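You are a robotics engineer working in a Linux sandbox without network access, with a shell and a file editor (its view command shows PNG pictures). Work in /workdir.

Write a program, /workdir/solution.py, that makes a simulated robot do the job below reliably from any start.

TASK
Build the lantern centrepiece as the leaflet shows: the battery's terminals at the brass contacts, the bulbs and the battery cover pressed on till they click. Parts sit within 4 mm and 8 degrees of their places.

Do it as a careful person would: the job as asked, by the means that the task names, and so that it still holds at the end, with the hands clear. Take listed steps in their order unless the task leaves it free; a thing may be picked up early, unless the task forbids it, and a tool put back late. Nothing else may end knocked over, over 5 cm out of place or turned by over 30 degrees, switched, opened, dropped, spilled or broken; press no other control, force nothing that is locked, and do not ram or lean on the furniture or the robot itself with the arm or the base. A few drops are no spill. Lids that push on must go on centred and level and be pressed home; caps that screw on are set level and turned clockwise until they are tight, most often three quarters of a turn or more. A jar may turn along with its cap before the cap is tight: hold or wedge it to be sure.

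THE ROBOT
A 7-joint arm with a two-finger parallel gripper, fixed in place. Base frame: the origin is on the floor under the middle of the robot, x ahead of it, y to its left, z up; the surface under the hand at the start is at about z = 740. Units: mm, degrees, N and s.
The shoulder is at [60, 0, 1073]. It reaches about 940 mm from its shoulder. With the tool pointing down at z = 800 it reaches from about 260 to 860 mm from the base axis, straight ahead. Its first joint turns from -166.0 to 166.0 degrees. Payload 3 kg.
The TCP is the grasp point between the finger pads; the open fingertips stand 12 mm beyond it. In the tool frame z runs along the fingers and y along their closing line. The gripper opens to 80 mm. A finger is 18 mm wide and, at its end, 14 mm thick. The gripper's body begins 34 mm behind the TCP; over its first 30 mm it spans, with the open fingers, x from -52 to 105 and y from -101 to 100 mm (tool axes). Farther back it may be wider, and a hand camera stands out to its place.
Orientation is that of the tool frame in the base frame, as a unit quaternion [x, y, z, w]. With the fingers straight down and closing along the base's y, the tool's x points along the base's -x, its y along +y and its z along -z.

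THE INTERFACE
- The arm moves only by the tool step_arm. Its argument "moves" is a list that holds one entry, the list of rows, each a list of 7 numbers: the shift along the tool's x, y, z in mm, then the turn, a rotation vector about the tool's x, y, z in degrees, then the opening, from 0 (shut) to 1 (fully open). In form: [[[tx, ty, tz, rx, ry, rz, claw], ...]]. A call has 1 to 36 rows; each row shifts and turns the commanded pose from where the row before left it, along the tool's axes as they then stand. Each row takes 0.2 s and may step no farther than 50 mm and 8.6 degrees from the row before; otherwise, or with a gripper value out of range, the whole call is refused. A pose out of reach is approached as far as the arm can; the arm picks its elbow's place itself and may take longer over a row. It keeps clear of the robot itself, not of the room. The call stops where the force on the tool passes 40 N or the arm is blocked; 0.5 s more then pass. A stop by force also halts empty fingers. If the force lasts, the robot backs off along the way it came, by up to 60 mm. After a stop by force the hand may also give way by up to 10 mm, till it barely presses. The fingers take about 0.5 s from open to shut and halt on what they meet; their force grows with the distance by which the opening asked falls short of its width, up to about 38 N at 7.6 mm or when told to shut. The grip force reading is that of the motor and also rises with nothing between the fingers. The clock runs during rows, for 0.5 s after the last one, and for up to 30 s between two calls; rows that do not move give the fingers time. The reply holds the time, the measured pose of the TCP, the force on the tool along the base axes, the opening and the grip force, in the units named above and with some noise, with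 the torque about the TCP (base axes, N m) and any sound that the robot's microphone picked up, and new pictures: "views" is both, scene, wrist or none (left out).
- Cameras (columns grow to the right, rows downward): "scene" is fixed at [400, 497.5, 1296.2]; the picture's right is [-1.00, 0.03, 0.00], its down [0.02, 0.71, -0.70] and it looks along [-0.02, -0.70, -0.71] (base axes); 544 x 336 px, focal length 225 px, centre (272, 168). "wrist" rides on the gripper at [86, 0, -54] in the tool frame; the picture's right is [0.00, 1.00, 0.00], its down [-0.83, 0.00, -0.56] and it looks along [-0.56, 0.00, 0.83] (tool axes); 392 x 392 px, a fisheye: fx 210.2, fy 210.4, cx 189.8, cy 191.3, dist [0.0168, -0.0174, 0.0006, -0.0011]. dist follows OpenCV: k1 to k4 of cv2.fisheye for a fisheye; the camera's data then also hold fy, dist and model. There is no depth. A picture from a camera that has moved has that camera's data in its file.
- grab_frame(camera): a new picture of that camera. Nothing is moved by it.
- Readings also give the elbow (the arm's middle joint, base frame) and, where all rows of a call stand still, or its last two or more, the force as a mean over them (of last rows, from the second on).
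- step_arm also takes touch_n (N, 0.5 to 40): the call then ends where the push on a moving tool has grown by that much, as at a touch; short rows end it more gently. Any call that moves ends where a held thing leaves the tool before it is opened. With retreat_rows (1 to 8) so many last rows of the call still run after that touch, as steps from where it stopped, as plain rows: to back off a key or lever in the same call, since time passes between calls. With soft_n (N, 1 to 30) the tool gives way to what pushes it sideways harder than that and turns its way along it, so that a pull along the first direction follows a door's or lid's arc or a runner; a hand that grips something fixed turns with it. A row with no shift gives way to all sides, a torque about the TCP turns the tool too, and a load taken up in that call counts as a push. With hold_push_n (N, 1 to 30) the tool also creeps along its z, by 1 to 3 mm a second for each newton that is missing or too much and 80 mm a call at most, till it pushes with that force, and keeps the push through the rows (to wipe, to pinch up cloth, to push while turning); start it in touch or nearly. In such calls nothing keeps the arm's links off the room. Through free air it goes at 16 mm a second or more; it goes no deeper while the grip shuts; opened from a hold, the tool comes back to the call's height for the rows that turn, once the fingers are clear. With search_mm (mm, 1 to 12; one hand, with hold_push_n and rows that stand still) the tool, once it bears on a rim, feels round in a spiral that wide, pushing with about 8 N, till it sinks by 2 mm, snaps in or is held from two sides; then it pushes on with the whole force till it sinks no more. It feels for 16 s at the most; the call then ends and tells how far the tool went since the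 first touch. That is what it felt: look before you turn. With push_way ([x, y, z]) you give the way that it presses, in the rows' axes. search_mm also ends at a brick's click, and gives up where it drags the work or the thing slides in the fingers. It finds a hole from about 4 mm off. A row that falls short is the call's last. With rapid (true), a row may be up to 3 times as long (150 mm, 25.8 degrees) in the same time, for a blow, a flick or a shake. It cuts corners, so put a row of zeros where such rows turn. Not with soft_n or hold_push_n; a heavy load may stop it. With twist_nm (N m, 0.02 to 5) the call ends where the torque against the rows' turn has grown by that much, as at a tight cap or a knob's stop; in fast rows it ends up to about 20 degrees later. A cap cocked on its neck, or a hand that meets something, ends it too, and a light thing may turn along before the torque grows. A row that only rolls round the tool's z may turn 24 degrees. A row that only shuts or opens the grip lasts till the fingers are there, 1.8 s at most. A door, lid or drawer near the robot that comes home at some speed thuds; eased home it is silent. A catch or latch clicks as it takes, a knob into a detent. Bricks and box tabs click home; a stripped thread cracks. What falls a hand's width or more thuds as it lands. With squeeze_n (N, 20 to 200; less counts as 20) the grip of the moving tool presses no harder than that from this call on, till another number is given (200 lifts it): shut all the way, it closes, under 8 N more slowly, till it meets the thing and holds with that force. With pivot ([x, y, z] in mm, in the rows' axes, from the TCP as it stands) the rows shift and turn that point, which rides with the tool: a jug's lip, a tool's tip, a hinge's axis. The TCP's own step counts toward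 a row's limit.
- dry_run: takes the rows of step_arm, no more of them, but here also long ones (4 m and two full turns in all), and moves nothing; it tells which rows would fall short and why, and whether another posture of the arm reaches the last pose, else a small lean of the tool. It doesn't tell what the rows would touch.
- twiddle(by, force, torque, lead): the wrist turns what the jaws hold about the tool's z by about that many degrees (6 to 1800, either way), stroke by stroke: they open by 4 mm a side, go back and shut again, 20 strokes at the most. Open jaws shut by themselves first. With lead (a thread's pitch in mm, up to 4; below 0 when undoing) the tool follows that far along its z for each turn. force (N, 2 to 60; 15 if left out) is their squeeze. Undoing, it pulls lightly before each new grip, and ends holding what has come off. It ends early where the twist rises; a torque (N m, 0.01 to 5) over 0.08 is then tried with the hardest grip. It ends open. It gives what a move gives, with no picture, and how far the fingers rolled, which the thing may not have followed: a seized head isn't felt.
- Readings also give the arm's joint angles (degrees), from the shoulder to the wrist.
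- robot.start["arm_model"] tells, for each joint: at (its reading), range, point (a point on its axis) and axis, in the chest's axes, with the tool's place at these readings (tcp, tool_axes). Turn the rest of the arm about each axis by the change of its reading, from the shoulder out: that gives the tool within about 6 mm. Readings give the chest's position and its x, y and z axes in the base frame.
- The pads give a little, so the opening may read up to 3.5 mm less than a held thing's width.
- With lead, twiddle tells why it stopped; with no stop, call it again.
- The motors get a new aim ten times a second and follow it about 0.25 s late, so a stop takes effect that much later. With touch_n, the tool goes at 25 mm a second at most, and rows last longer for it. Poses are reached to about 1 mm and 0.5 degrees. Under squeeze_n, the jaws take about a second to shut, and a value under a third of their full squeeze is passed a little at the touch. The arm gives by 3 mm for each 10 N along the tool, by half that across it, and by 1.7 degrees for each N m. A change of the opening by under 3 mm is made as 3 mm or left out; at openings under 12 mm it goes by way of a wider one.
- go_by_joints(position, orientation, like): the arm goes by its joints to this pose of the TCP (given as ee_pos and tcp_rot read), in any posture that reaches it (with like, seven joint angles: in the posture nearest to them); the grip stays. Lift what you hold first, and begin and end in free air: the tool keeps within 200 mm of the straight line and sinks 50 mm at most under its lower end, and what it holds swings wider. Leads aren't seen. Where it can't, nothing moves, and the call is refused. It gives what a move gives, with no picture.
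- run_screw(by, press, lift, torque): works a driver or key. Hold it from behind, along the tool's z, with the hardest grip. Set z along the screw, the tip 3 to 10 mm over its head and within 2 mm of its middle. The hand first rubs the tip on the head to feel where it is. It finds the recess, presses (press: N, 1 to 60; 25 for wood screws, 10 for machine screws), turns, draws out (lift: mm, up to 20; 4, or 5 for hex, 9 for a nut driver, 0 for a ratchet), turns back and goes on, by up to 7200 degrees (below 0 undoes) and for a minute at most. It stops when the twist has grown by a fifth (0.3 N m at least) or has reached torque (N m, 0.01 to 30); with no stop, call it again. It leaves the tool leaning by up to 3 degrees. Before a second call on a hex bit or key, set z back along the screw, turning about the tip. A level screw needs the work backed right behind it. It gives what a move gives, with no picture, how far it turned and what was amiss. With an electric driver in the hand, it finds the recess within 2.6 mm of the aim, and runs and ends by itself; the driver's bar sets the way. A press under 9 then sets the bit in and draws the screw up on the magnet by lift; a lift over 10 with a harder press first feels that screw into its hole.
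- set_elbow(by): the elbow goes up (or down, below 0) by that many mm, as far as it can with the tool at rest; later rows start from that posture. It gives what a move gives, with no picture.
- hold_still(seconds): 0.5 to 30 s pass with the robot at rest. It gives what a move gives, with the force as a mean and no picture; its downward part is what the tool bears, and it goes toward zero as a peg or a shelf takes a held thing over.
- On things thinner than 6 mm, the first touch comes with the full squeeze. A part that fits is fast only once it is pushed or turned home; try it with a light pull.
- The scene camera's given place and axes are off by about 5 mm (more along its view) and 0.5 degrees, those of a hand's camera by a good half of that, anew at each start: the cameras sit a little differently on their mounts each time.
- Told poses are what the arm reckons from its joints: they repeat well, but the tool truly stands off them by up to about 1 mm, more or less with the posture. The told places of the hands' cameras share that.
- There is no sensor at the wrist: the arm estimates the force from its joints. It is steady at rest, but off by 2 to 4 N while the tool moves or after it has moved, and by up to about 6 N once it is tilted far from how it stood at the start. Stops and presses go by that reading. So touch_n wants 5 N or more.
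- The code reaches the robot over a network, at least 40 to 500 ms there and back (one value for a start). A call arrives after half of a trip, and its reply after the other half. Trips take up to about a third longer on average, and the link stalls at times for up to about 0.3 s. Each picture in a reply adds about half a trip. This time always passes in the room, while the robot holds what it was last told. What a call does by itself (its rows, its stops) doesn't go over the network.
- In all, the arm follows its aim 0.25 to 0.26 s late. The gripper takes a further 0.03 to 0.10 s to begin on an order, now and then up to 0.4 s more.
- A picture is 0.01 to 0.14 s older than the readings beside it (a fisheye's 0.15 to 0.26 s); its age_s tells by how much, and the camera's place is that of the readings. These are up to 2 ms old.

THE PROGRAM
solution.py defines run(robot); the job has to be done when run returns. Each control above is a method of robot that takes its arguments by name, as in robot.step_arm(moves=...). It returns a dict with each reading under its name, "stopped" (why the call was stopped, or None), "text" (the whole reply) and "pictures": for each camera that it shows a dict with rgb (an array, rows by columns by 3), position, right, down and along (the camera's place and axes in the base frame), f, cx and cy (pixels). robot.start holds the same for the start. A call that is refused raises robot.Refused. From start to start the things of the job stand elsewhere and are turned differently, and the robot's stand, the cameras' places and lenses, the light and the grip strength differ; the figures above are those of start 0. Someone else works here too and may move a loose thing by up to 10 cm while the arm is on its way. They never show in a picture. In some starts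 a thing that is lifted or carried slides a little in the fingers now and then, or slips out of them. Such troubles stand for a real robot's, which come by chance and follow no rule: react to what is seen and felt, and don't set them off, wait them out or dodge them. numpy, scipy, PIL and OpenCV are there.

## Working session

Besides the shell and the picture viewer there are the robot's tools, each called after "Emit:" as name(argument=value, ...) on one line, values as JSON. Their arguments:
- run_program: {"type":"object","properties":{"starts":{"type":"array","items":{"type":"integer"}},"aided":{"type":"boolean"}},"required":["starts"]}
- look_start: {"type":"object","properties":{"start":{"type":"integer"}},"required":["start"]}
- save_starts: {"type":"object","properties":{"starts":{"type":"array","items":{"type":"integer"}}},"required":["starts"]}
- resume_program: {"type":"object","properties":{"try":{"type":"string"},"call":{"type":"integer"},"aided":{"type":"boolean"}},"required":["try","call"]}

Start 0 reads:
time_s: 0.0
ee_pos: [270.4, -308.1, 1017.6]
tcp_rot: [0.0, 1.0, 0.0, 0.0]
wrist_force: [0.0, 0.0, 0.0]
torque: [0.0, 0.0, 0.0]
finger_gap: 80.0
grip_force: 0.0
joint angles: [-52.5, -27.1, -3.2, 154.4, -1.8, 52.7, -54.2]
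elbow: [12.9, 52.9, 1392.1]
chest position: [-0.0, 0.0, 1072.9]
chest axes: [[1.0, 0.0, 0.0], [0.0, 1.0, 0.0], [0.0, 0.0, 1.0]]
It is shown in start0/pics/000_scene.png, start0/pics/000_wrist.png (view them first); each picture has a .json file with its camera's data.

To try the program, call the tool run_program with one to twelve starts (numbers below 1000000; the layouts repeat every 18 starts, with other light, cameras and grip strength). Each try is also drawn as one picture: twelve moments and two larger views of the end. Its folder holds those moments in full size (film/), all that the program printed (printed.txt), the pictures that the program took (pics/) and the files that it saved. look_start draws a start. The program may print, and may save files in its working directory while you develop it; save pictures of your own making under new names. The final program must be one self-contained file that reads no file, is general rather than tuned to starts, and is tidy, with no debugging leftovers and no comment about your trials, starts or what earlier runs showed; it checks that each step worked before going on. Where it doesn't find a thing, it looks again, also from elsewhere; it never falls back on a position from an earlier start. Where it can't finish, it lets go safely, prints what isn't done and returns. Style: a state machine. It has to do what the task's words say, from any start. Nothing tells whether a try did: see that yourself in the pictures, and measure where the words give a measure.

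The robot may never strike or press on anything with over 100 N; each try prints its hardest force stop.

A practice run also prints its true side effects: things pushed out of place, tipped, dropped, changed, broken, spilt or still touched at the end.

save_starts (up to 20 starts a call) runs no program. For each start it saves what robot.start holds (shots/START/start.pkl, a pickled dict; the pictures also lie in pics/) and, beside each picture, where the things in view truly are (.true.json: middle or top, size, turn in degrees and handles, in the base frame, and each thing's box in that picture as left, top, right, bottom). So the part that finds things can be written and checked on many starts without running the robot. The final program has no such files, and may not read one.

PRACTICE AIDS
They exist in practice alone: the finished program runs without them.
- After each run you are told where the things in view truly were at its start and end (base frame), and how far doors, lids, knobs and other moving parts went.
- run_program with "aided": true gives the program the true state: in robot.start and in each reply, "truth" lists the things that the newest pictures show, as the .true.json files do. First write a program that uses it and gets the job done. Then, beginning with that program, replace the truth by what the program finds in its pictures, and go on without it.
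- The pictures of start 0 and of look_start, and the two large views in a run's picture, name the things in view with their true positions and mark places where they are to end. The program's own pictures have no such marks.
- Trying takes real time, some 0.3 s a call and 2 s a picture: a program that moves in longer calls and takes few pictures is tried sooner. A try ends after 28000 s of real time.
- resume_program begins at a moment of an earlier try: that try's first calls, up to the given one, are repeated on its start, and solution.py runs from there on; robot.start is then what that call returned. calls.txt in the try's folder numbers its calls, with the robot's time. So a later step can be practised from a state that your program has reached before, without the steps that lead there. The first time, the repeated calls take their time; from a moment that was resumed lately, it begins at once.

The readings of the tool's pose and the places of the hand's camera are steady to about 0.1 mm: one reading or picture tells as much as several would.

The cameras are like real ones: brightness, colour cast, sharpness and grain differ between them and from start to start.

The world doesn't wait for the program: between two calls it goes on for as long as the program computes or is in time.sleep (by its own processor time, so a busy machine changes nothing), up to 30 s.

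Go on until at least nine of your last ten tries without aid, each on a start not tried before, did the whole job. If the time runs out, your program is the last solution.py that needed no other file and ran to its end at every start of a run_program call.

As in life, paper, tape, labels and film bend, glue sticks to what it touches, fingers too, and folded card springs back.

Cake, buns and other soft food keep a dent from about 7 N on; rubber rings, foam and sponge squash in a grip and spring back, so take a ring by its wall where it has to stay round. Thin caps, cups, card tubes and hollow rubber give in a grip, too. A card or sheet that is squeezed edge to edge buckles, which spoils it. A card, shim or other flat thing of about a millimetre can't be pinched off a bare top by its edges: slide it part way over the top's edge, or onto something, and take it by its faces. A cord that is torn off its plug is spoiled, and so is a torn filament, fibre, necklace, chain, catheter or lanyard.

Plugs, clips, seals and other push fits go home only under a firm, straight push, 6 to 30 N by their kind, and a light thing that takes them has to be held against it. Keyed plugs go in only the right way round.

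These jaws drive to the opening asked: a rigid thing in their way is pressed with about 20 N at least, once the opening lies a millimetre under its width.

```bash
cd /workdir; ls -laR . | head -50; cat start0/pics/*.json; nproc; python3 -V; python3 -c "import cv2, scipy, numpy; print(cv2.__version__, scipy.__version__, numpy.__version__)"
```

```text
.:
total 16
drwxr-xr-x  4 agent agent 4096 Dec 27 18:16 .
drwxr-xr-x 22 root  root  4096 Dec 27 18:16 ..
drwxr-xr-x  2 agent agent 4096 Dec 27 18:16 pics
drwxr-xr-x  3 agent agent 4096 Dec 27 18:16 start0

./pics:
total 8
drwxr-xr-x 2 agent agent 4096 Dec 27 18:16 .
drwxr-xr-x 4 agent agent 4096 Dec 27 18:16 ..

./start0:
total 12
drwxr-xr-x 3 agent agent 4096 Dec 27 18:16 .
drwxr-xr-x 4 agent agent 4096 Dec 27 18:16 ..
drwxr-xr-x 2 agent agent 4096 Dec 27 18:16 pics

./start0/pics:
total 536
drwxr-xr-x 2 agent agent   4096 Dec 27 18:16 .
drwxr-xr-x 3 agent agent   4096 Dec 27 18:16 ..
-rw-r--r-- 1 agent agent    194 Jan  1  1970 000_scene.json
-rw-r--r-- 1 agent agent 311653 Jan  1  1970 000_scene.png
-rw-r--r-- 1 agent agent    268 Jan  1  1970 000_wrist.json
-rw-r--r-- 1 agent agent 214105 Jan  1  1970 000_wrist.png
{"position": [400.0, 497.5, 1296.2], "right": [-0.9996, 0.0298, 0.0], "down": [0.0212, 0.711, -0.7029], "along": [-0.021, -0.7026, -0.7113], "f": 224.9, "cx": 272.0, "cy": 168.0, "age_s": 0.095}{"position": [184.3, -307.9, 1070.9], "right": [0.0001, 1.0, 0.001], "down": [0.827, -0.0006, 0.5622], "along": [0.5622, 0.0008, -0.827], "f": 210.2, "cx": 189.8, "cy": 191.3, "fy": 210.4, "dist": [0.0168, -0.0174, 0.0006, -0.0011], "model": "fisheye", "age_s": 0.158}2
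Python 3.13.15
4.12.0 1.16.1 2.3.5
```

View /workdir/start0/pics/000_scene.png

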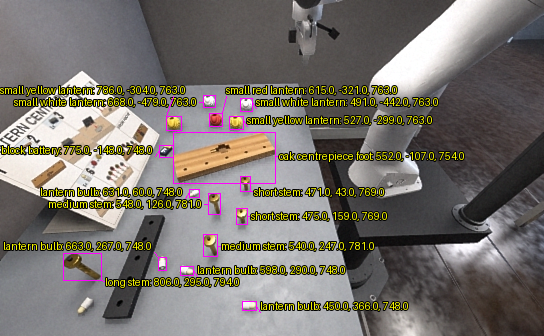

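View /workdir/start0/pics/000_wrist.png

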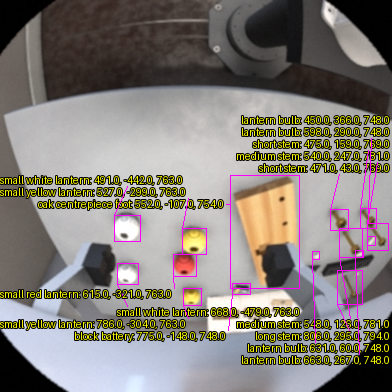

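Emit:
save_starts(starts=[0,1,2,3,4,5,6,7,8,9,10,11,12,13,14,15,16,17])

```text
shots/0: start.pkl, pics/000_scene.true.json, pics/000_wrist.true.json
shots/1: start.pkl, pics/000_scene.true.json, pics/000_wrist.true.json
shots/2: start.pkl, pics/000_scene.true.json, pics/000_wrist.true.json
shots/3: start.pkl, pics/000_scene.true.json, pics/000_wrist.true.json
shots/4: start.pkl, pics/000_scene.true.json, pics/000_wrist.true.json
shots/5: start.pkl, pics/000_scene.true.json, pics/000_wrist.true.json
shots/6: start.pkl, pics/000_scene.true.json, pics/000_wrist.true.json
shots/7: start.pkl, pics/000_scene.true.json, pics/000_wrist.true.json
shots/8: start.pkl, pics/000_scene.true.json, pics/000_wrist.true.json
shots/9: start.pkl, pics/000_scene.true.json, pics/000_wrist.true.json
shots/10: start.pkl, pics/000_scene.true.json, pics/000_wrist.true.json
shots/11: start.pkl, pics/000_scene.true.json, pics/000_wrist.true.json
shots/12: start.pkl, pics/000_scene.true.json, pics/000_wrist.true.json
shots/13: start.pkl, pics/000_scene.true.json, pics/000_wrist.true.json
shots/14: start.pkl, pics/000_scene.true.json, pics/000_wrist.true.json
shots/15: start.pkl, pics/000_scene.true.json, pics/000_wrist.true.json
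shots/16: start.pkl, pics/000_scene.true.json, pics/000_wrist.true.json
shots/17: start.pkl, pics/000_scene.true.json, pics/000_wrist.true.json
```

Emit:
look_start(start=1)

```text
time_s: 0.0
ee_pos: [427.1, 361.7, 991.4]
tcp_rot: [0.0, 1.0, 0.0, 0.0]
wrist_force: [0.0, 0.0, 0.0]
torque: [0.0, 0.0, 0.0]
finger_gap: 79.9
grip_force: 0.2
joint angles: [43.8, 0.2, 0.7, 130.9, 0.0, 48.9, 44.5]
elbow: [120.0, 58.9, 1389.0]
chest position: [-0.1, -0.1, 1073.1]
chest axes: [[1.0, 0.0004, 0.0], [-0.0004, 1.0, 0.0], [0.0, 0.0, 1.0]]
pictures: runs/002_start1/pics/000_scene.png, runs/002_start1/pics/000_wrist.png
```

```bash
cd /workdir; ls -R runs shots/0; cat shots/0/pics/000_scene.true.json; echo; cat shots/0/pics/000_wrist.true.json; python3 -c "
import pickle
d=pickle.load(open('shots/0/start.pkl','rb'))
for k,v in d.items():
    if k=='pictures':
        for c,p in v.items(): print(c,{a:(b.shape if a=='rgb' else b) for a,b in p.items()})
    else: print(k,v)
"
```

```text
runs:
002_start1

runs/002_start1:
pics

runs/002_start1/pics:
000_scene.json
000_scene.png
000_wrist.json
000_wrist.png

shots/0:
pics
start.pkl

shots/0/pics:
000_scene.json
000_scene.png
000_scene.true.json
000_wrist.json
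000_wrist.png
000_wrist.true.json
{"time_s": 0.0, "things": [{"name": "oak centrepiece foot", "centre": [552.0, -107.0, 754.0], "size": [340.0, 115.0, 28.0], "yaw": 22.0, "tilt": 0, "foot_top_z": [740.0, 768.0], "box": [173, 132, 275, 183]}, {"name": "short stem", "centre": [471.0, 43.0, 769.0], "size": [28.0, 28.0, 58.0], "yaw": 165.0, "tilt": 0, "foot_top_z": [740.0, 798.0], "box": [240, 176, 250, 191]}, {"name": "small white lantern", "centre": [668.0, -479.0, 763.0], "size": [53.0, 53.0, 47.0], "yaw": 95.0, "tilt": 0, "foot_top_z": [740.0, 787.0], "box": [203, 95, 215, 107]}, {"name": "medium stem", "centre": [548.0, 126.0, 781.0], "size": [28.0, 28.0, 83.0], "yaw": 84.0, "tilt": 0, "foot_top_z": [740.0, 823.0], "box": [208, 193, 220, 214]}, {"name": "small yellow lantern", "centre": [527.0, -299.0, 763.0], "size": [53.0, 53.0, 47.0], "yaw": 146.0, "tilt": 0, "foot_top_z": [740.0, 787.0], "box": [229, 116, 243, 129]}, {"name": "long stem", "centre": [806.0, 295.0, 794.0], "size": [28.0, 28.0, 108.0], "yaw": -37.0, "tilt": 0, "foot_top_z": [740.0, 848.0], "box": [63, 253, 101, 280]}, {"name": "small red lantern", "centre": [615.0, -321.0, 763.0], "size": [53.0, 53.0, 47.0], "yaw": 90.0, "tilt": 0, "foot_top_z": [740.0, 787.0], "box": [209, 113, 222, 126]}, {"name": "medium stem", "centre": [540.0, 247.0, 781.0], "size": [28.0, 28.0, 83.0], "yaw": -90.0, "tilt": 0, "foot_top_z": [740.0, 823.0], "box": [203, 234, 217, 256]}, {"name": "small yellow lantern", "centre": [786.0, -304.0, 763.0], "size": [53.0, 53.0, 47.0], "yaw": 155.0, "tilt": 0, "foot_top_z": [740.0, 787.0], "box": [166, 116, 181, 130]}, {"name": "short stem", "centre": [475.0, 159.0, 769.0], "size": [28.0, 28.0, 58.0], "yaw": -131.0, "tilt": 0, "foot_top_z": [740.0, 798.0], "box": [236, 208, 247, 224]}, {"name":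 "small white lantern", "centre": [491.0, -442.0, 763.0], "size": [53.0, 53.0, 47.0], "yaw": -42.0, "tilt": 0, "foot_top_z": [740.0, 787.0], "box": [240, 98, 252, 111]}, {"name": "block battery", "centre": [775.0, -148.0, 748.0], "size": [48.0, 26.0, 17.0], "yaw": -107.0, "tilt": 0, "foot_top_z": [740.0, 757.0], "box": [159, 145, 173, 157]}, {"name": "lantern bulb", "centre": [631.0, 60.0, 748.0], "size": [16.0, 16.0, 29.0], "yaw": 38.0, "tilt": 93, "foot_top_z": [739.0, 756.0], "box": [189, 189, 199, 197]}, {"name": "lantern bulb", "centre": [598.0, 290.0, 748.0], "size": [16.0, 16.0, 29.0], "yaw": 164.0, "tilt": 93, "foot_top_z": [739.0, 756.0], "box": [180, 266, 193, 275]}, {"name": "lantern bulb", "centre": [450.0, 366.0, 748.0], "size": [16.0, 16.0, 29.0], "yaw": 177.0, "tilt": 93, "foot_top_z": [739.0, 756.0], "box": [242, 301, 256, 310]}, {"name": "lantern bulb", "centre": [663.0, 267.0, 748.0], "size": [16.0, 16.0, 29.0], "yaw": -72.0, "tilt": 93, "foot_top_z": [739.0, 756.0], "box": [158, 257, 166, 270]}]}
{"time_s": 0.0, "things": [{"name": "oak centrepiece foot", "centre": [552.0, -107.0, 754.0], "size": [340.0, 115.0, 28.0], "yaw": 22.0, "tilt": 0, "foot_top_z": [740.0, 768.0], "box": [230, 175, 299, 288]}, {"name": "short stem", "centre": [471.0, 43.0, 769.0], "size": [28.0, 28.0, 58.0], "yaw": 165.0, "tilt": 0, "foot_top_z": [740.0, 798.0], "box": [330, 209, 348, 230]}, {"name": "small white lantern", "centre": [668.0, -479.0, 763.0], "size": [53.0, 53.0, 47.0], "yaw": 95.0, "tilt": 0, "foot_top_z": [740.0, 787.0], "box": [117, 263, 138, 284]}, {"name": "medium stem", "centre": [548.0, 126.0, 781.0], "size": [28.0, 28.0, 83.0], "yaw": 84.0, "tilt": 0, "foot_top_z": [740.0, 823.0], "box": [339, 228, 362, 257]}, {"name": "small yellow lantern", "centre": [527.0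, -299.0, 763.0], "size": [53.0, 53.0, 47.0], "yaw": 146.0, "tilt": 0, "foot_top_z": [740.0, 787.0], "box": [182, 228, 206, 254]}, {"name": "long stem", "centre": [806.0, 295.0, 794.0], "size": [28.0, 28.0, 108.0], "yaw": -37.0, "tilt": 0, "foot_top_z": [740.0, 848.0], "box": [337, 270, 362, 304]}, {"name": "small red lantern", "centre": [615.0, -321.0, 763.0], "size": [53.0, 53.0, 47.0], "yaw": 90.0, "tilt": 0, "foot_top_z": [740.0, 787.0], "box": [173, 254, 196, 276]}, {"name": "medium stem", "centre": [540.0, 247.0, 781.0], "size": [28.0, 28.0, 83.0], "yaw": -90.0, "tilt": 0, "foot_top_z": [740.0, 823.0], "box": [367, 223, 388, 250]}, {"name": "small yellow lantern", "centre": [786.0, -304.0, 763.0], "size": [53.0, 53.0, 47.0], "yaw": 155.0, "tilt": 0, "foot_top_z": [740.0, 787.0], "box": [183, 288, 201, 305]}, {"name": "short stem", "centre": [475.0, 159.0, 769.0], "size": [28.0, 28.0, 58.0], "yaw": -131.0, "tilt": 0, "foot_top_z": [740.0, 798.0], "box": [360, 208, 376, 228]}, {"name": "small white lantern", "centre": [491.0, -442.0, 763.0], "size": [53.0, 53.0, 47.0], "yaw": -42.0, "tilt": 0, "foot_top_z": [740.0, 787.0], "box": [114, 215, 140, 241]}, {"name": "block battery", "centre": [775.0, -148.0, 748.0], "size": [48.0, 26.0, 17.0], "yaw": -107.0, "tilt": 0, "foot_top_z": [740.0, 757.0], "box": [232, 283, 250, 294]}, {"name": "lantern bulb", "centre": [631.0, 60.0, 748.0], "size": [16.0, 16.0, 29.0], "yaw": 38.0, "tilt": 93, "foot_top_z": [739.0, 756.0], "box": [312, 251, 319, 259]}, {"name": "lantern bulb", "centre": [598.0, 290.0, 748.0], "size": [16.0, 16.0, 29.0], "yaw": 164.0, "tilt": 93, "foot_top_z": [739.0, 756.0], "box": [367, 236, 375, 245]}, {"name": "lantern bulb", "centre": [450.0, 366.0, 748.0], "size": [16.0, 16.0, 29.0], "yaw": 177.0, "tilt": 93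, "foot_top_z": [739.0, 756.0], "box": [399, 199, 406, 209]}, {"name": "lantern bulb", "centre": [663.0, 267.0, 748.0], "size": [16.0, 16.0, 29.0], "yaw": -72.0, "tilt": 93, "foot_top_z": [739.0, 756.0], "box": [355, 250, 363, 257]}]}stopped None
text time_s: 0.0
ee_pos: [270.4, -308.1, 1017.6]
tcp_rot: [0.0, 1.0, 0.0, 0.0]
wrist_force: [0.0, 0.0, 0.0]
torque: [0.0, 0.0, 0.0]
finger_gap: 80.0
grip_force: 0.0
joint angles: [-52.5, -27.1, -3.2, 154.4, -1.8, 52.7, -54.2]
elbow: [12.9, 52.9, 1392.1]
chest position: [-0.0, 0.0, 1072.9]
chest axes: [[1.0, 0.0, 0.0], [0.0, 1.0, 0.0], [0.0, 0.0, 1.0]]
time_s 0.0
ee_pos [270.4, -308.1, 1017.6]
tcp_rot [0.0, 1.0, 0.0, 0.0]
wrist_force [0.0, 0.0, 0.0]
torque [0.0, 0.0, 0.0]
finger_gap 80.0
grip_force 0.0
joint angles [-52.5, -27.1, -3.2, 154.4, -1.8, 52.7, -54.2]
elbow [12.9, 52.9, 1392.1]
chest position [-0.0, 0.0, 1072.9]
chest axes [[1.0, 0.0, 0.0], [0.0, 1.0, 0.0], [0.0, 0.0, 1.0]]
scene {'position': array([ 400. ,  497.5, 1296.2]), 'right': array([-0.9996,  0.0298,  0.    ]), 'down': array([ 0.0212,  0.711 , -0.7029]), 'along': array([-0.021 , -0.7026, -0.7113]), 'f': 224.9, 'cx': 272.0, 'cy': 168.0, 'age_s': 0.095, 'rgb': (336, 544, 3)}
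wrist {'position': array([ 184.3, -307.9, 1070.9]), 'right': array([1.e-04, 1.e+00, 1.e-03]), 'down': array([ 8.270e-01, -6.000e-04,  5.622e-01]), 'along': array([ 5.622e-01,  8.000e-04, -8.270e-01]), 'f': 210.2, 'cx': 189.8, 'cy': 191.3, 'fy': 210.4, 'dist': array([ 0.0168, -0.0174,  0.0006, -0.0011]), 'model': 'fisheye', 'age_s': 0.158, 'rgb': (392, 392, 3)}
arm_model {'at': [-52.51, -27.09, -3.17, 154.39, -1.82, 52.71, -54.24], 'range': [[-164.0, 164.0], [-99.0, 99.0], [-164.0, 164.0], [6.0, 174.0], [-164.0, 164.0], [-33.0, 179.0], [-209.0, 119.0]], 'point': [[60.0, 0.0, 0.0], [60.0, 0.0, 0.0], [-27.6, 114.2, 281.3], [13.4, 53.2, 318.8], [219.0, -236.6, 151.6], [219.0, -236.6, 151.6], [270.4, -308.0, 44.6]], 'axis': [[0.0, 0.0, 1.0], [0.7935, 0.6086, 0.0], [-0.2772, 0.3614, 0.8903], [0.8222, 0.5686, 0.0252], [0.4648, -0.6453, -0.6063], [0.8114, 0.5845, -0.0001], [-0.0004, 0.0004, -1.0]], 'slides': [False, False, False, False, False, False, False], 'tcp': [270.4, -308.0, -55.4], 'tool_axes': [[-1.0, -0.0001, 0.0004], [-0.0001, 1.0, 0.0004], [-0.0004, 0.0004, -1.0]]}
```

View /workdir/runs/002_start1/pics/000_scene.png

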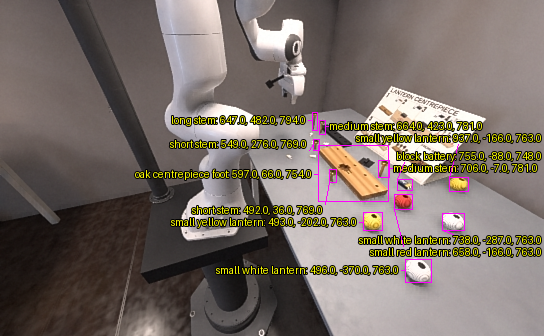

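View /workdir/runs/002_start1/pics/000_wrist.png

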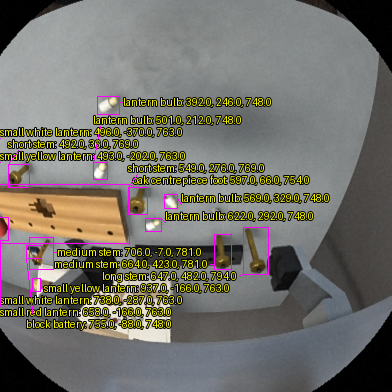

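```bash
cd /workdir; mkdir -p v; python3 -c "
from PIL import Image
import glob
for k in range(3):
    W=Image.new('RGB',(544*3,336*2))
    for i in range(6):
        W.paste(Image.open(f'shots/{k*6+i}/pics/000_scene.png'),((i%3)*544,(i//3)*336))
    W.save(f'v/scenes{k}.png')
im=Image.open('shots/0/pics/000_scene.png').crop((0,50,330,336)); im.resize((im.width*4,im.height*4),Image.LANCZOS).save('v/s0.png')
"
```

```text
(no output)
```

View /workdir/v/s0.png

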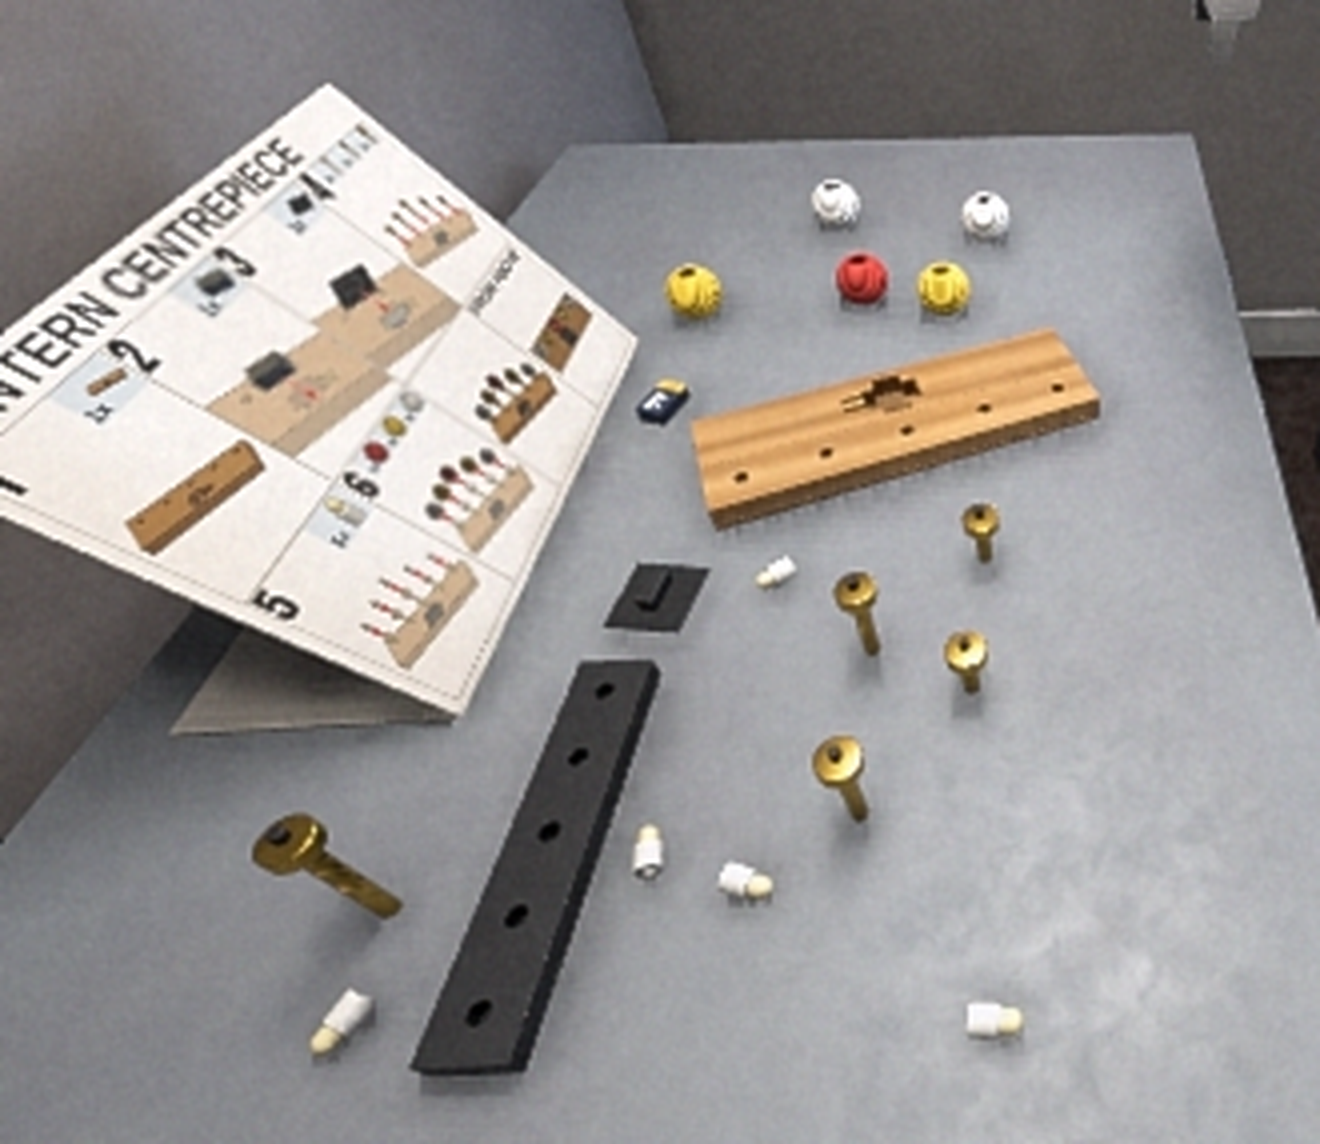

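View /workdir/v/scenes0.png

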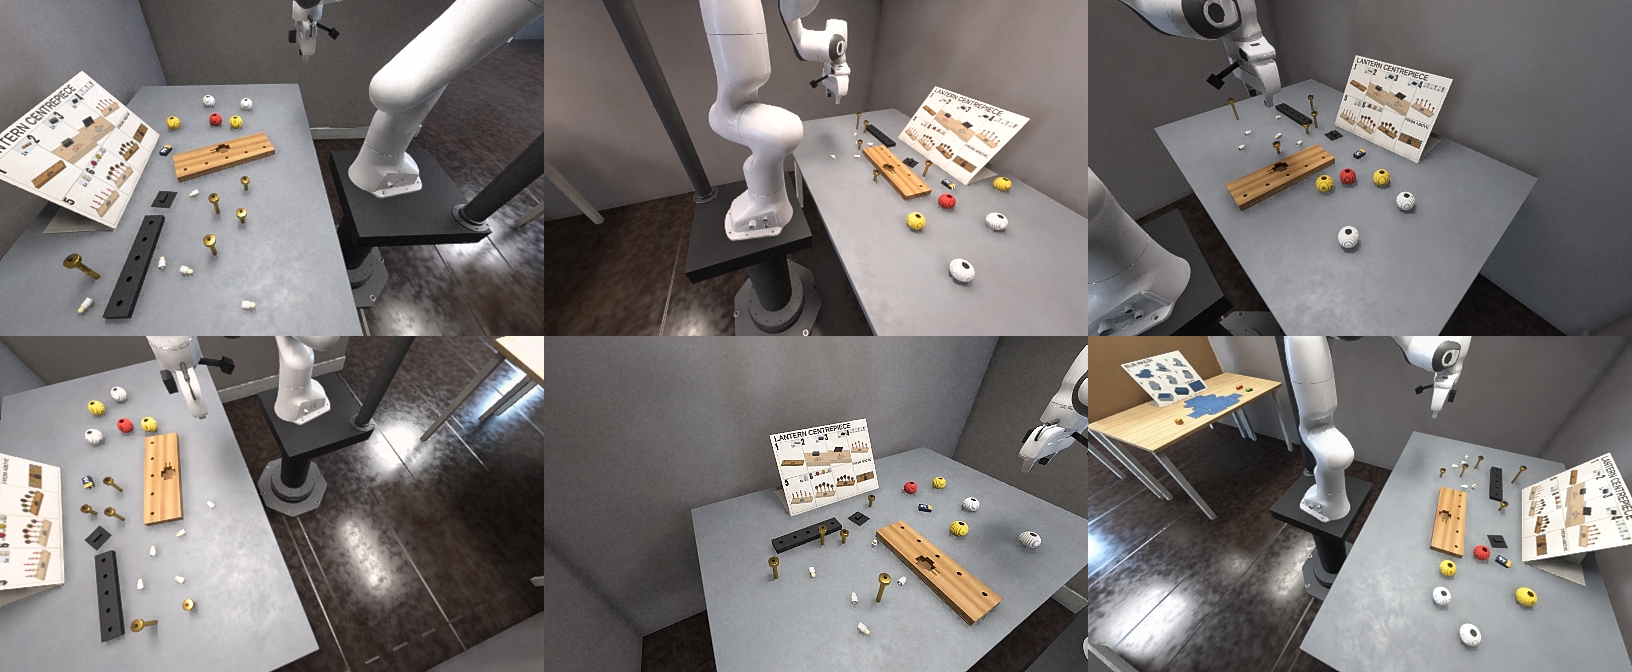

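```bash
cd /workdir; python3 -c "
import json,pickle,numpy as np
for s in range(18):
    th={}
    for c in ('scene','wrist'):
        for t in json.load(open(f'shots/{s}/pics/000_{c}.true.json'))['things']:
            th[(t['name'],tuple(t['centre']))]=t
    d=pickle.load(open(f'shots/{s}/start.pkl','rb'))
    print('---',s,d['ee_pos'],d['scene']['position'],d['scene']['f'],d['wrist']['f'],d['wrist']['cx'],d['wrist']['cy'],d['wrist']['dist'], d['chest position'])
    for k,t in sorted(th.items()):
        print('   ',t['name'],t['centre'],t['size'],t['yaw'],t['tilt'],'r=%.0f'%np.hypot(t['centre'][0]-60,t['centre'][1]),{a:b for a,b in t.items() if a not in('name','centre','size','yaw','tilt','box','foot_top_z')} or '')
" > v/truth.txt; head -c 29000 v/truth.txt
```

```text
Traceback (most recent call last):
  File "<string>", line 9, in <module>
    print('---',s,d['ee_pos'],d['scene']['position'],d['scene']['f'],d['wrist']['f'],d['wrist']['cx'],d['wrist']['cy'],d['wrist']['dist'], d['chest position'])
                              ~^^^^^^^^^
KeyError: 'scene'
```

View /workdir/v/scenes1.png

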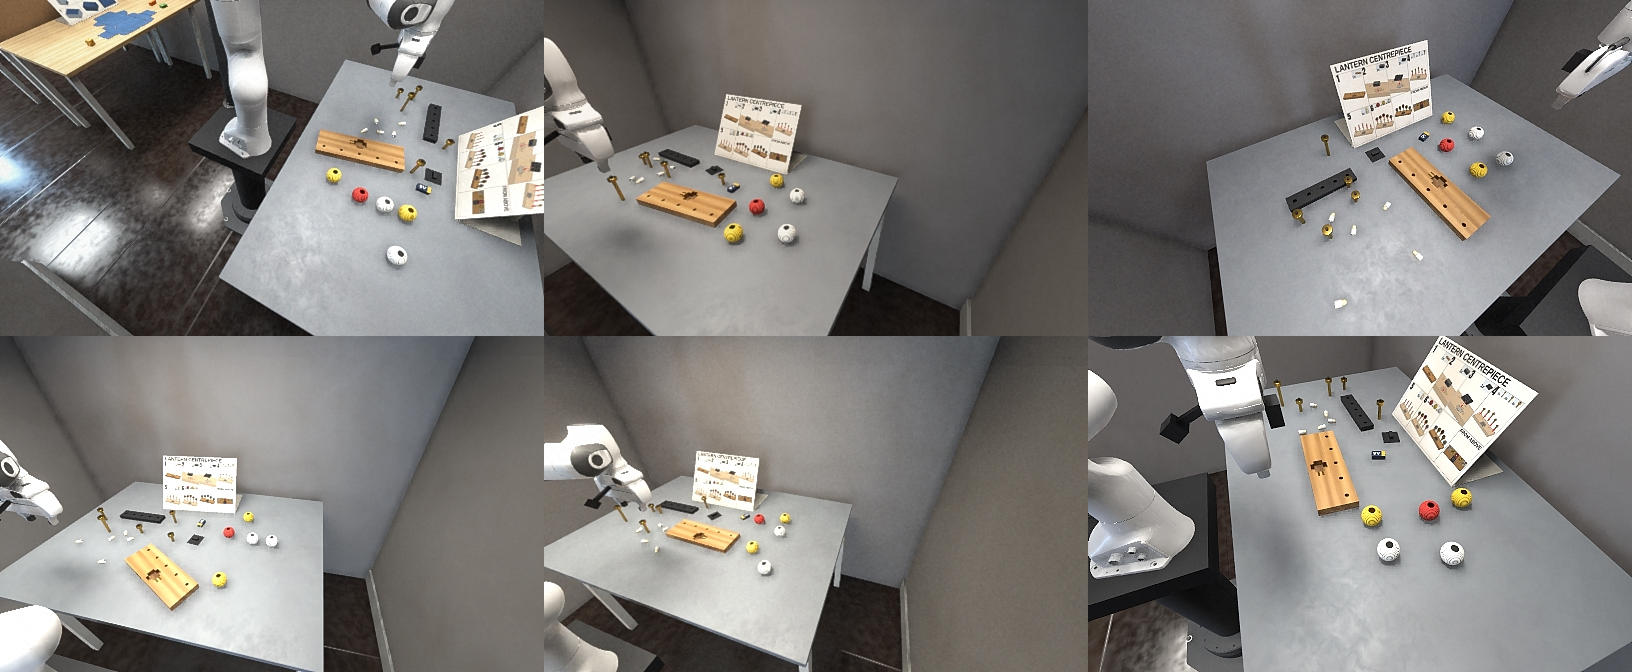

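View /workdir/v/scenes2.png

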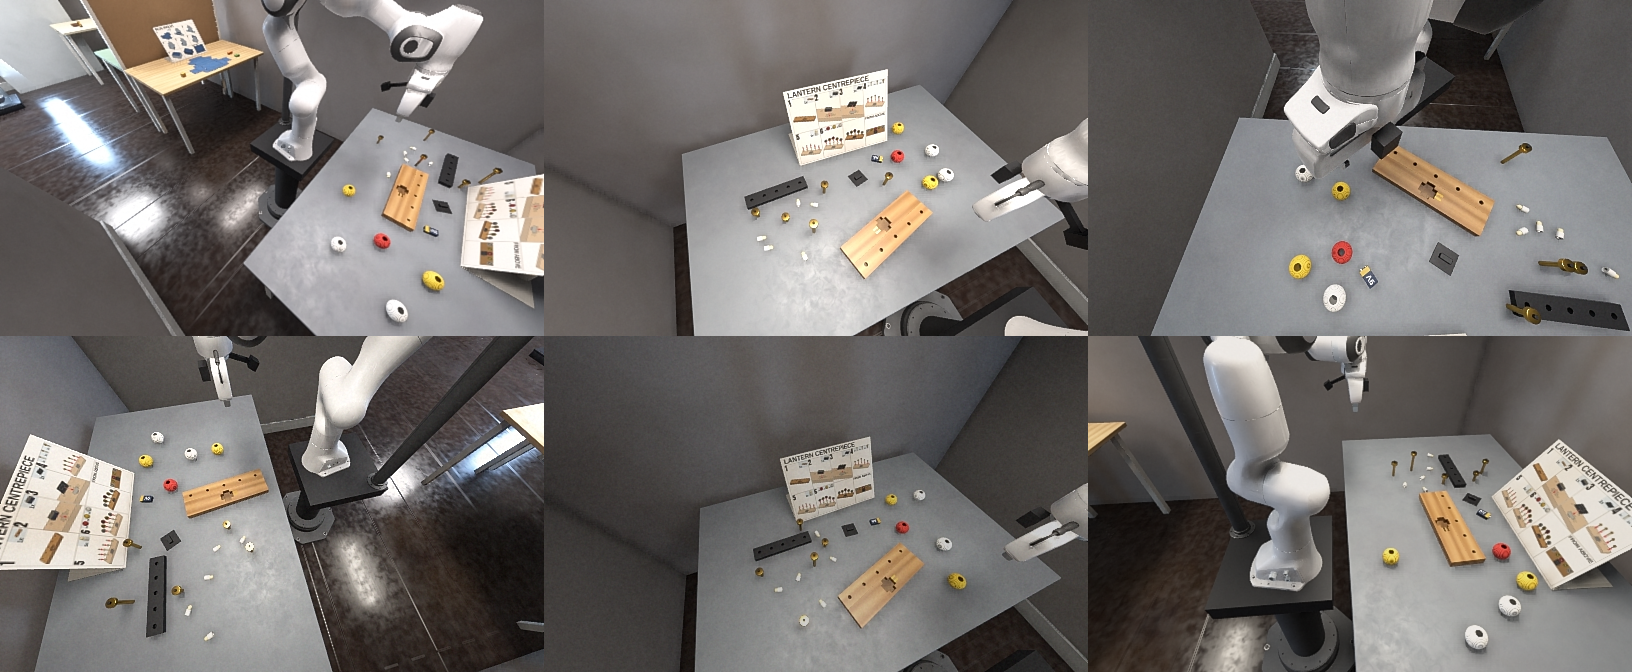

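```bash
cd /workdir; python3 -c "
import json,pickle,numpy as np
for s in range(18):
    th={}
    for c in ('scene','wrist'):
        for t in json.load(open(f'shots/{s}/pics/000_{c}.true.json'))['things']:
            th[(t['name'],tuple(t['centre']))]=t
    d=pickle.load(open(f'shots/{s}/start.pkl','rb'))
    P=d['pictures']
    print('---',s,d['ee_pos'],P['scene']['position'],P['scene']['f'],P['wrist']['f'],P['wrist']['cx'],P['wrist']['cy'], d['chest position'])
    line={}
    for k,t in sorted(th.items()):
        n=t['name'].replace('small ','').replace('lantern bulb','bulb').replace(' lantern','')
        line.setdefault(n,[]).append('(%d,%d,%d y%d t%d r%d)'%(*t['centre'],t['yaw'],t['tilt'],np.hypot(t['centre'][0]-60,t['centre'][1])))
    print('  ','; '.join(n+' '+' '.join(v) for n,v in line.items()))
" > v/truth.txt; cat v/truth.txt; python3 -c "
import pickle
d=pickle.load(open('/workdir/shots/0/start.pkl','rb')); print(d.keys())"
```

```text
--- 0 [270.4, -308.1, 1017.6] [ 400.   497.5 1296.2] 224.9 210.2 189.8 191.3 [-0.0, 0.0, 1072.9]
   block battery (775,-148,748 y-107 t0 r730); bulb (450,366,748 y177 t93 r534) (598,290,748 y164 t93 r611) (631,60,748 y38 t93 r574) (663,267,748 y-72 t93 r659); long stem (806,295,794 y-37 t0 r802); medium stem (540,247,781 y-90 t0 r539) (548,126,781 y84 t0 r504); oak centrepiece foot (552,-107,754 y22 t0 r503); short stem (471,43,769 y165 t0 r413) (475,159,769 y-131 t0 r444); red (615,-321,763 y90 t0 r641); white (491,-442,763 y-42 t0 r617) (668,-479,763 y95 t0 r774); yellow (527,-299,763 y146 t0 r554) (786,-304,763 y155 t0 r787)
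--- 1 [427.1, 361.7, 991.4] [  50.9 -497.3 1296.5] 203.8 210.2 189.8 191.3 [-0.1, -0.1, 1073.1]
   block battery (755,-88,748 y-84 t0 r700); bulb (392,246,748 y113 t93 r413) (501,212,748 y142 t93 r489) (569,329,748 y28 t93 r606) (622,292,748 y123 t93 r633); long stem (647,482,794 y137 t0 r759); medium stem (664,423,781 y-165 t0 r737) (706,-7,781 y-62 t0 r646); oak centrepiece foot (597,66,754 y-92 t0 r541); short stem (492,36,769 y27 t0 r433) (549,276,769 y-105 t0 r561); red (658,-166,763 y67 t0 r620); white (496,-370,763 y-151 t0 r571) (738,-287,763 y17 t0 r736); yellow (493,-202,763 y14 t0 r477) (937,-166,763 y59 t0 r892)
--- 2 [466.5, 142.8, 1016.8] [ 221.9 -498.1 1296.4] 239.0 210.2 189.8 191.3 [-0.1, 0.1, 1073.1]
   block battery (727,18,748 y2 t0 r667); bulb (432,373,748 y26 t93 r526) (496,457,748 y19 t93 r631) (572,343,748 y-165 t93 r616) (609,239,748 y20 t93 r598); long stem (518,611,794 y-114 t0 r763); medium stem (733,296,781 y179 t0 r735) (819,443,781 y178 t0 r878); oak centrepiece foot (465,115,754 y176 t0 r421); short stem (517,243,769 y-139 t0 r517) (676,282,769 y-126 t0 r677); red (600,-55,763 y90 t0 r542); white (447,-225,763 y38 t0 r447) (649,-253,763 y-128 t0 r641); yellow (525,-28,763 y180 t0 r465) (674,-136,763 y-60 t0 r628)
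--- 3 [404.4, 144.8, 1020.9] [ 399.5  648.6 1455.5] 228.5 210.2 189.8 191.3 [-0.0, 0.1, 1073.1]
   block battery (853,68,748 y101 t0 r795); bulb (480,298,748 y-62 t93 r514) (594,360,748 y16 t93 r644) (626,495,748 y-42 t93 r751) (684,383,748 y-97 t93 r732); long stem (712,581,794 y-128 t0 r873); medium stem (753,134,781 y22 t0 r705) (759,243,781 y17 t0 r740); oak centrepiece foot (605,138,754 y-99 t0 r562); short stem (606,574,769 y-60 t0 r792) (842,190,769 y159 t0 r804); red (696,-127,763 y-100 t0 r648); white (700,-303,763 y48 t0 r708) (810,-115,763 y-71 t0 r758); yellow (610,-99,763 y-50 t0 r558) (791,-258,763 y39 t0 r775)
--- 4 [433.8, -152.1, 1009.8] [ 222.4  648.7 1296.5] 228.9 210.2 189.8 191.3 [0.1, 0.1, 1072.8]
   block battery (635,-58,748 y-134 t0 r577); bulb (383,434,748 y-161 t93 r541) (438,259,748 y-74 t93 r458) (460,408,748 y-29 t93 r571) (580,241,754 y56 t0 r573); long stem (426,355,794 y-83 t0 r509); medium stem (617,562,781 y179 t0 r791) (665,385,781 y-136 t0 r717); oak centrepiece foot (442,150,754 y-179 t0 r410); short stem (639,320,769 y-59 t0 r661) (751,119,769 y-24 t0 r701); red (753,-99,763 y107 t0 r700); white (351,-202,763 y-42 t0 r354) (557,-214,763 y-134 t0 r541); yellow (491,-49,763 y36 t0 r433) (722,-238,763 y127 t0 r703)
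--- 5 [352.3, 436.4, 1052.3] [ 399.  -497.8 1451.7] 206.7 210.2 189.8 191.3 [0.0, -0.1, 1072.9]
   block battery (749,16,748 y-17 t0 r689); bulb (518,517,748 y12 t93 r690) (567,627,748 y85 t93 r806) (578,371,748 y-176 t93 r637) (620,383,754 y91 t0 r678); long stem (799,506,794 y129 t0 r895); medium stem (556,448,781 y-174 t0 r668) (620,550,781 y11 t0 r784); oak centrepiece foot (541,136,754 y-87 t0 r499); short stem (462,403,769 y-8 t0 r569) (739,285,769 y-43 t0 r736); red (669,12,763 y-177 t0 r609); white (560,-202,763 y174 t0 r539) (652,-276,763 y-108 t0 r653); yellow (565,-99,763 y-108 t0 r514) (806,-95,763 y-75 t0 r752)
--- 6 [469.4, 289.9, 1009.8] [ 399.1 -498.3 1455.7] 216.6 210.2 189.8 191.3 [-0.2, -0.0, 1073.1]
   block battery (724,82,748 y-3 t0 r669); bulb (459,270,748 y-126 t93 r481) (492,356,748 y116 t93 r559) (521,294,748 y-179 t93 r546) (579,312,748 y95 t93 r605); long stem (584,486,794 y80 t0 r714); medium stem (617,592,781 y51 t0 r812) (676,143,781 y101 t0 r632); oak centrepiece foot (465,148,754 y-170 t0 r431); short stem (548,575,769 y-169 t0 r754) (778,328,769 y172 t0 r789); red (520,-56,763 y-20 t0 r463); white (605,-54,763 y92 t0 r547) (671,-206,763 y29 t0 r644); yellow (413,-20,763 y-115 t0 r353) (678,-51,763 y-84 t0 r620)
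--- 7 [405.0, 101.8, 992.6] [ 222.7 -648.5 1296.9] 234.6 210.2 189.8 191.3 [-0.0, 0.0, 1073.1]
   block battery (720,-2,748 y3 t0 r660); bulb (567,416,748 y35 t93 r655) (571,372,748 y-170 t93 r632) (646,348,748 y2 t93 r681) (714,490,748 y-60 t93 r817); long stem (476,306,794 y-30 t0 r516); medium stem (650,300,781 y-151 t0 r661) (661,450,781 y-25 t0 r750); oak centrepiece foot (570,73,754 y99 t0 r515); short stem (665,501,769 y-10 t0 r785) (724,59,769 y104 t0 r666); red (666,-169,763 y-157 t0 r629); white (616,-328,763 y31 t0 r645) (782,-257,763 y-103 t0 r766); yellow (541,-188,763 y-22 t0 r516) (825,-133,763 y-133 t0 r776)
--- 8 [473.8, -118.5, 1043.4] [ 401.7  498.9 1295.8] 180.2 210.2 189.8 191.3 [-0.1, 0.2, 1072.8]
   block battery (733,-11,748 y-74 t0 r673); bulb (398,321,748 y12 t93 r466) (410,550,748 y-109 t93 r651) (546,437,748 y-35 t93 r653) (557,311,748 y111 t93 r586); long stem (853,377,794 y-32 t0 r878); medium stem (565,505,781 y-154 t0 r714) (648,558,781 y123 t0 r810); oak centrepiece foot (531,134,754 y3 t0 r489); short stem (627,384,769 y35 t0 r684) (687,377,769 y83 t0 r731); red (642,-40,763 y-163 t0 r583); white (484,-173,763 y-13 t0 r457) (628,-195,763 y162 t0 r600); yellow (499,-47,763 y137 t0 r441) (758,-169,763 y-174 t0 r718)
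--- 9 [424.7, 361.2, 1015.7] [  52.8 -499.4 1456.7] 205.8 210.2 189.8 191.3 [-0.0, 0.1, 1073.2]
   block battery (782,23,748 y178 t0 r722); bulb (472,325,748 y107 t93 r524) (551,530,748 y108 t93 r722) (601,395,748 y-3 t93 r669) (639,354,748 y-143 t93 r678); long stem (642,450,794 y-3 t0 r735); medium stem (718,545,781 y51 t0 r854) (770,164,781 y-29 t0 r728); oak centrepiece foot (467,41,754 y-115 t0 r409); short stem (645,100,769 y-17 t0 r593) (667,285,769 y23 t0 r670); red (733,-149,763 y-167 t0 r689); white (715,-272,763 y109 t0 r709) (716,-363,763 y-170 t0 r749); yellow (480,-207,763 y-51 t0 r468) (863,-209,763 y139 t0 r829)
--- 10 [455.3, 177.3, 1013.4] [  52.8 -649.2 1456.7] 207.9 210.2 189.8 191.3 [0.0, -0.2, 1073.1]
   block battery (807,-8,748 y155 t0 r747); bulb (475,230,748 y-142 t93 r474) (501,333,748 y-70 t93 r552) (550,435,748 y170 t93 r655) (598,317,748 y-1 t93 r624); long stem (589,578,794 y-7 t0 r783); medium stem (557,383,781 y-7 t0 r627) (822,256,781 y-25 t0 r803); oak centrepiece foot (613,98,754 y-91 t0 r561); short stem (700,518,769 y-4 t0 r823) (701,466,769 y-34 t0 r792); red (796,-104,763 y-78 t0 r743); white (524,-285,763 y-69 t0 r544) (740,-250,763 y-68 t0 r724); yellow (607,-178,763 y69 t0 r575) (842,-232,763 y-73 t0 r815)
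--- 11 [364.3, -130.5, 1027.3] [ 400.8 -497.9 1296. ] 253.7 210.2 189.8 191.3 [0.0, -0.1, 1073.0]
   block battery (697,87,748 y-21 t0 r642); bulb (492,307,748 y2 t93 r529) (563,310,748 y-175 t93 r590) (576,471,748 y-28 t93 r698) (612,336,748 y-25 t93 r646); long stem (458,526,794 y-16 t0 r659); medium stem (664,534,781 y-33 t0 r806) (791,293,781 y-59 t0 r787); oak centrepiece foot (517,85,754 y-95 t0 r464); short stem (520,457,769 y-120 t0 r648) (741,564,769 y78 t0 r884); red (722,-184,763 y-117 t0 r687); white (571,-251,763 y101 t0 r569) (706,-314,763 y63 t0 r718); yellow (573,-144,763 y47 t0 r532) (829,-177,763 y132 t0 r789)
--- 12 [400.4, 90.7, 1082.7] [ 398.6 -648.2 1455.9] 180.2 210.2 189.8 191.3 [0.1, 0.1, 1073.1]
   block battery (711,-51,748 y-169 t0 r652); bulb (498,131,748 y-71 t93 r457) (518,349,748 y108 t93 r575) (537,298,748 y132 t93 r562) (542,416,748 y-179 t93 r636); long stem (850,370,794 y-90 t0 r872); medium stem (579,540,781 y-29 t0 r748) (587,293,781 y15 t0 r602); oak centrepiece foot (591,67,754 y-88 t0 r535); short stem (374,342,769 y52 t0 r464) (777,275,769 y175 t0 r767); red (572,-220,763 y98 t0 r557); white (453,-335,763 y87 t0 r516) (674,-401,763 y-130 t0 r733); yellow (384,-90,763 y-17 t0 r336) (744,-243,763 y-151 t0 r725)
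--- 13 [400.9, 78.9, 1066.7] [ 401.7  499.3 1455.7] 200.8 210.2 189.8 191.3 [-0.0, 0.1, 1073.0]
   block battery (757,63,748 y-126 t0 r699); bulb (515,493,748 y6 t93 r670) (623,607,748 y-99 t93 r827) (668,395,748 y55 t93 r725) (699,448,748 y-14 t93 r780); long stem (576,433,794 y40 t0 r673); medium stem (643,101,781 y-13 t0 r591) (703,338,781 y53 t0 r726); oak centrepiece foot (480,195,754 y105 t0 r463); short stem (651,508,769 y-179 t0 r779) (707,601,769 y128 t0 r883); red (728,-15,763 y26 t0 r668); white (576,-140,763 y-173 t0 r534) (697,-171,763 y172 t0 r659); yellow (573,-60,763 y-63 t0 r516) (864,-110,763 y20 t0 r811)
--- 14 [279.9, -385.5, 1016.0] [ 399.  -499.  1295.4] 186.8 210.2 189.8 191.3 [0.0, 0.0, 1072.9]
   block battery (457,-525,748 y175 t0 r658); bulb (620,-75,748 y-165 t93 r565) (654,-137,748 y-108 t93 r609) (678,-85,748 y120 t93 r623) (856,-56,748 y11 t93 r797); long stem (503,17,794 y106 t0 r443); medium stem (727,-312,781 y63 t0 r736) (731,-165,781 y128 t0 r690); oak centrepiece foot (401,-226,754 y14 t0 r409); short stem (770,-131,769 y-132 t0 r721) (833,-338,769 y121 t0 r843); red (371,-539,763 y-143 t0 r622); white (124,-488,763 y-29 t0 r492) (436,-614,763 y-136 t0 r719); yellow (241,-439,763 y-102 t0 r474) (328,-639,763 y31 t0 r692)
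--- 15 [409.2, -67.2, 1084.1] [ 399.6  498.5 1455.5] 186.4 210.2 189.8 191.3 [0.0, -0.0, 1072.9]
   block battery (825,33,748 y-13 t0 r765); bulb (460,294,748 y-134 t93 r496) (558,305,748 y-152 t93 r583) (597,401,748 y174 t93 r670) (613,573,748 y20 t93 r796); long stem (852,418,794 y100 t0 r895); medium stem (436,344,781 y-2 t0 r509) (841,235,781 y-179 t0 r815); oak centrepiece foot (495,81,754 y-172 t0 r442); short stem (506,236,769 y-164 t0 r504) (692,421,769 y-7 t0 r759); red (720,-3,763 y-174 t0 r660); white (627,-153,763 y71 t0 r587) (781,-292,763 y144 t0 r777); yellow (505,-156,763 y-1 t0 r471) (828,-159,763 y27 t0 r784)
--- 16 [404.4, -8.7, 1073.1] [ 402.1  499.2 1455.9] 180.2 210.2 189.8 191.3 [0.1, 0.1, 1073.0]
   block battery (736,81,748 y-98 t0 r680); bulb (511,436,748 y21 t93 r627) (607,569,748 y75 t93 r789) (643,337,748 y38 t93 r673) (769,355,748 y-166 t93 r792); long stem (646,414,794 y-66 t0 r717); medium stem (477,509,781 y43 t0 r658) (821,416,781 y-150 t0 r867); oak centrepiece foot (501,199,754 y-74 t0 r483); short stem (682,616,769 y162 t0 r875) (708,345,769 y-167 t0 r734); red (661,-6,763 y-69 t0 r601); white (533,-117,763 y-5 t0 r487) (787,-204,763 y-79 t0 r755); yellow (403,-48,763 y90 t0 r346) (813,-55,763 y-41 t0 r755)
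--- 17 [273.7, 478.4, 1074.0] [ 220.2 -497.4 1456.4] 259.6 210.2 189.8 191.3 [0.0, -0.1, 1073.1]
   block battery (746,165,748 y-50 t0 r705); bulb (483,373,748 y70 t93 r563) (560,333,748 y102 t93 r600) (572,416,748 y40 t93 r659) (661,593,748 y-31 t93 r844); long stem (537,483,794 y105 t0 r678); medium stem (445,451,781 y-100 t0 r592) (853,431,781 y154 t0 r902); oak centrepiece foot (589,122,754 y-87 t0 r542); short stem (654,374,769 y42 t0 r701) (797,381,769 y-136 t0 r829); red (720,-18,763 y41 t0 r660); white (529,-271,763 y-135 t0 r541) (654,-199,763 y108 t0 r626); yellow (355,-9,763 y39 t0 r295) (744,-129,763 y76 t0 r696)
dict_keys(['stopped', 'text', 'time_s', 'ee_pos', 'tcp_rot', 'wrist_force', 'torque', 'finger_gap', 'grip_force', 'joint angles', 'elbow', 'chest position', 'chest axes', 'pictures', 'arm_model'])
```

```bash
cd /workdir; cat > cam.py <<'E'
import numpy as np, json
def load(p):
    from PIL import Image
    d=json.load(open(p.replace('.png','.json'))); d['rgb']=np.array(Image.open(p).convert('RGB')); return d
def ray(c,u,v):
    x=(np.asarray(u,float)-c['cx'])/c['f']; y=(np.asarray(v,float)-c['cy'])/c.get('fy',c['f'])
    if c.get('model')=='fisheye':
        td=np.hypot(x,y); t=td.copy(); k=c['dist']
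        for _ in range(8): t=td/(1+k[0]*t**2+k[1]*t**4+k[2]*t**6+k[3]*t**8)
        s=np.sin(t)/np.maximum(td,1e-9); d=np.stack([x*s,y*s,np.cos(t)],-1)
    else: d=np.stack([x,y,np.ones_like(x)],-1)
    d=d@np.array([c['right'],c['down'],c['along']]); return d/np.linalg.norm(d,axis=-1,keepdims=True)
def onz(c,u,v,z):
    d=ray(c,u,v); p=np.array(c['position']); return p+d*((z-p[2])/d[...,2])[...,None]
def proj(c,P):
    q=(np.asarray(P,float)-c['position'])@np.array([c['right'],c['down'],c['along']]).T
    if c.get('model')=='fisheye':
        r=np.hypot(q[...,0],q[...,1]); t=np.arctan2(r,q[...,2]); k=c['dist']
        s=t*(1+k[0]*t**2+k[1]*t**4+k[2]*t**6+k[3]*t**8)/np.maximum(r,1e-9)
    else: s=1/q[...,2]
    return np.stack([c['cx']+c['f']*q[...,0]*s,c['cy']+c.get('fy',c['f'])*q[...,1]*s],-1)
E
python3 -c "
from cam import *
c=load('shots/0/pics/000_scene.png')
for u,v in [(115,229),(159,135.5),(43,233),(164.5,199.5),(84,305),(145,215),(164,215),(103,317),(131,317)]: print(onz(c,u,v,740))
for z in (900,930,960): print(onz(c,82,71,z))
"
```

```text
[820.91003044 170.32400038 740.        ]
[ 836.20372819 -250.80666441  740.        ]
[1010.02867842  176.68566015  740.        ]
[715.80516056  73.51725026 740.        ]
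[803.92110382 353.79893866 740.        ]
[755.09710956 127.53409394 740.        ]
[700.3657464  129.16574122 740.        ]
[751.67747691 377.49529803 740.        ]
[692.86687439 379.24855529 740.        ]
[1190.52047939 -506.67670221  900.        ]
[1130.66279544 -430.64111143  930.        ]
[1070.80511149 -354.60552065  960.        ]
```

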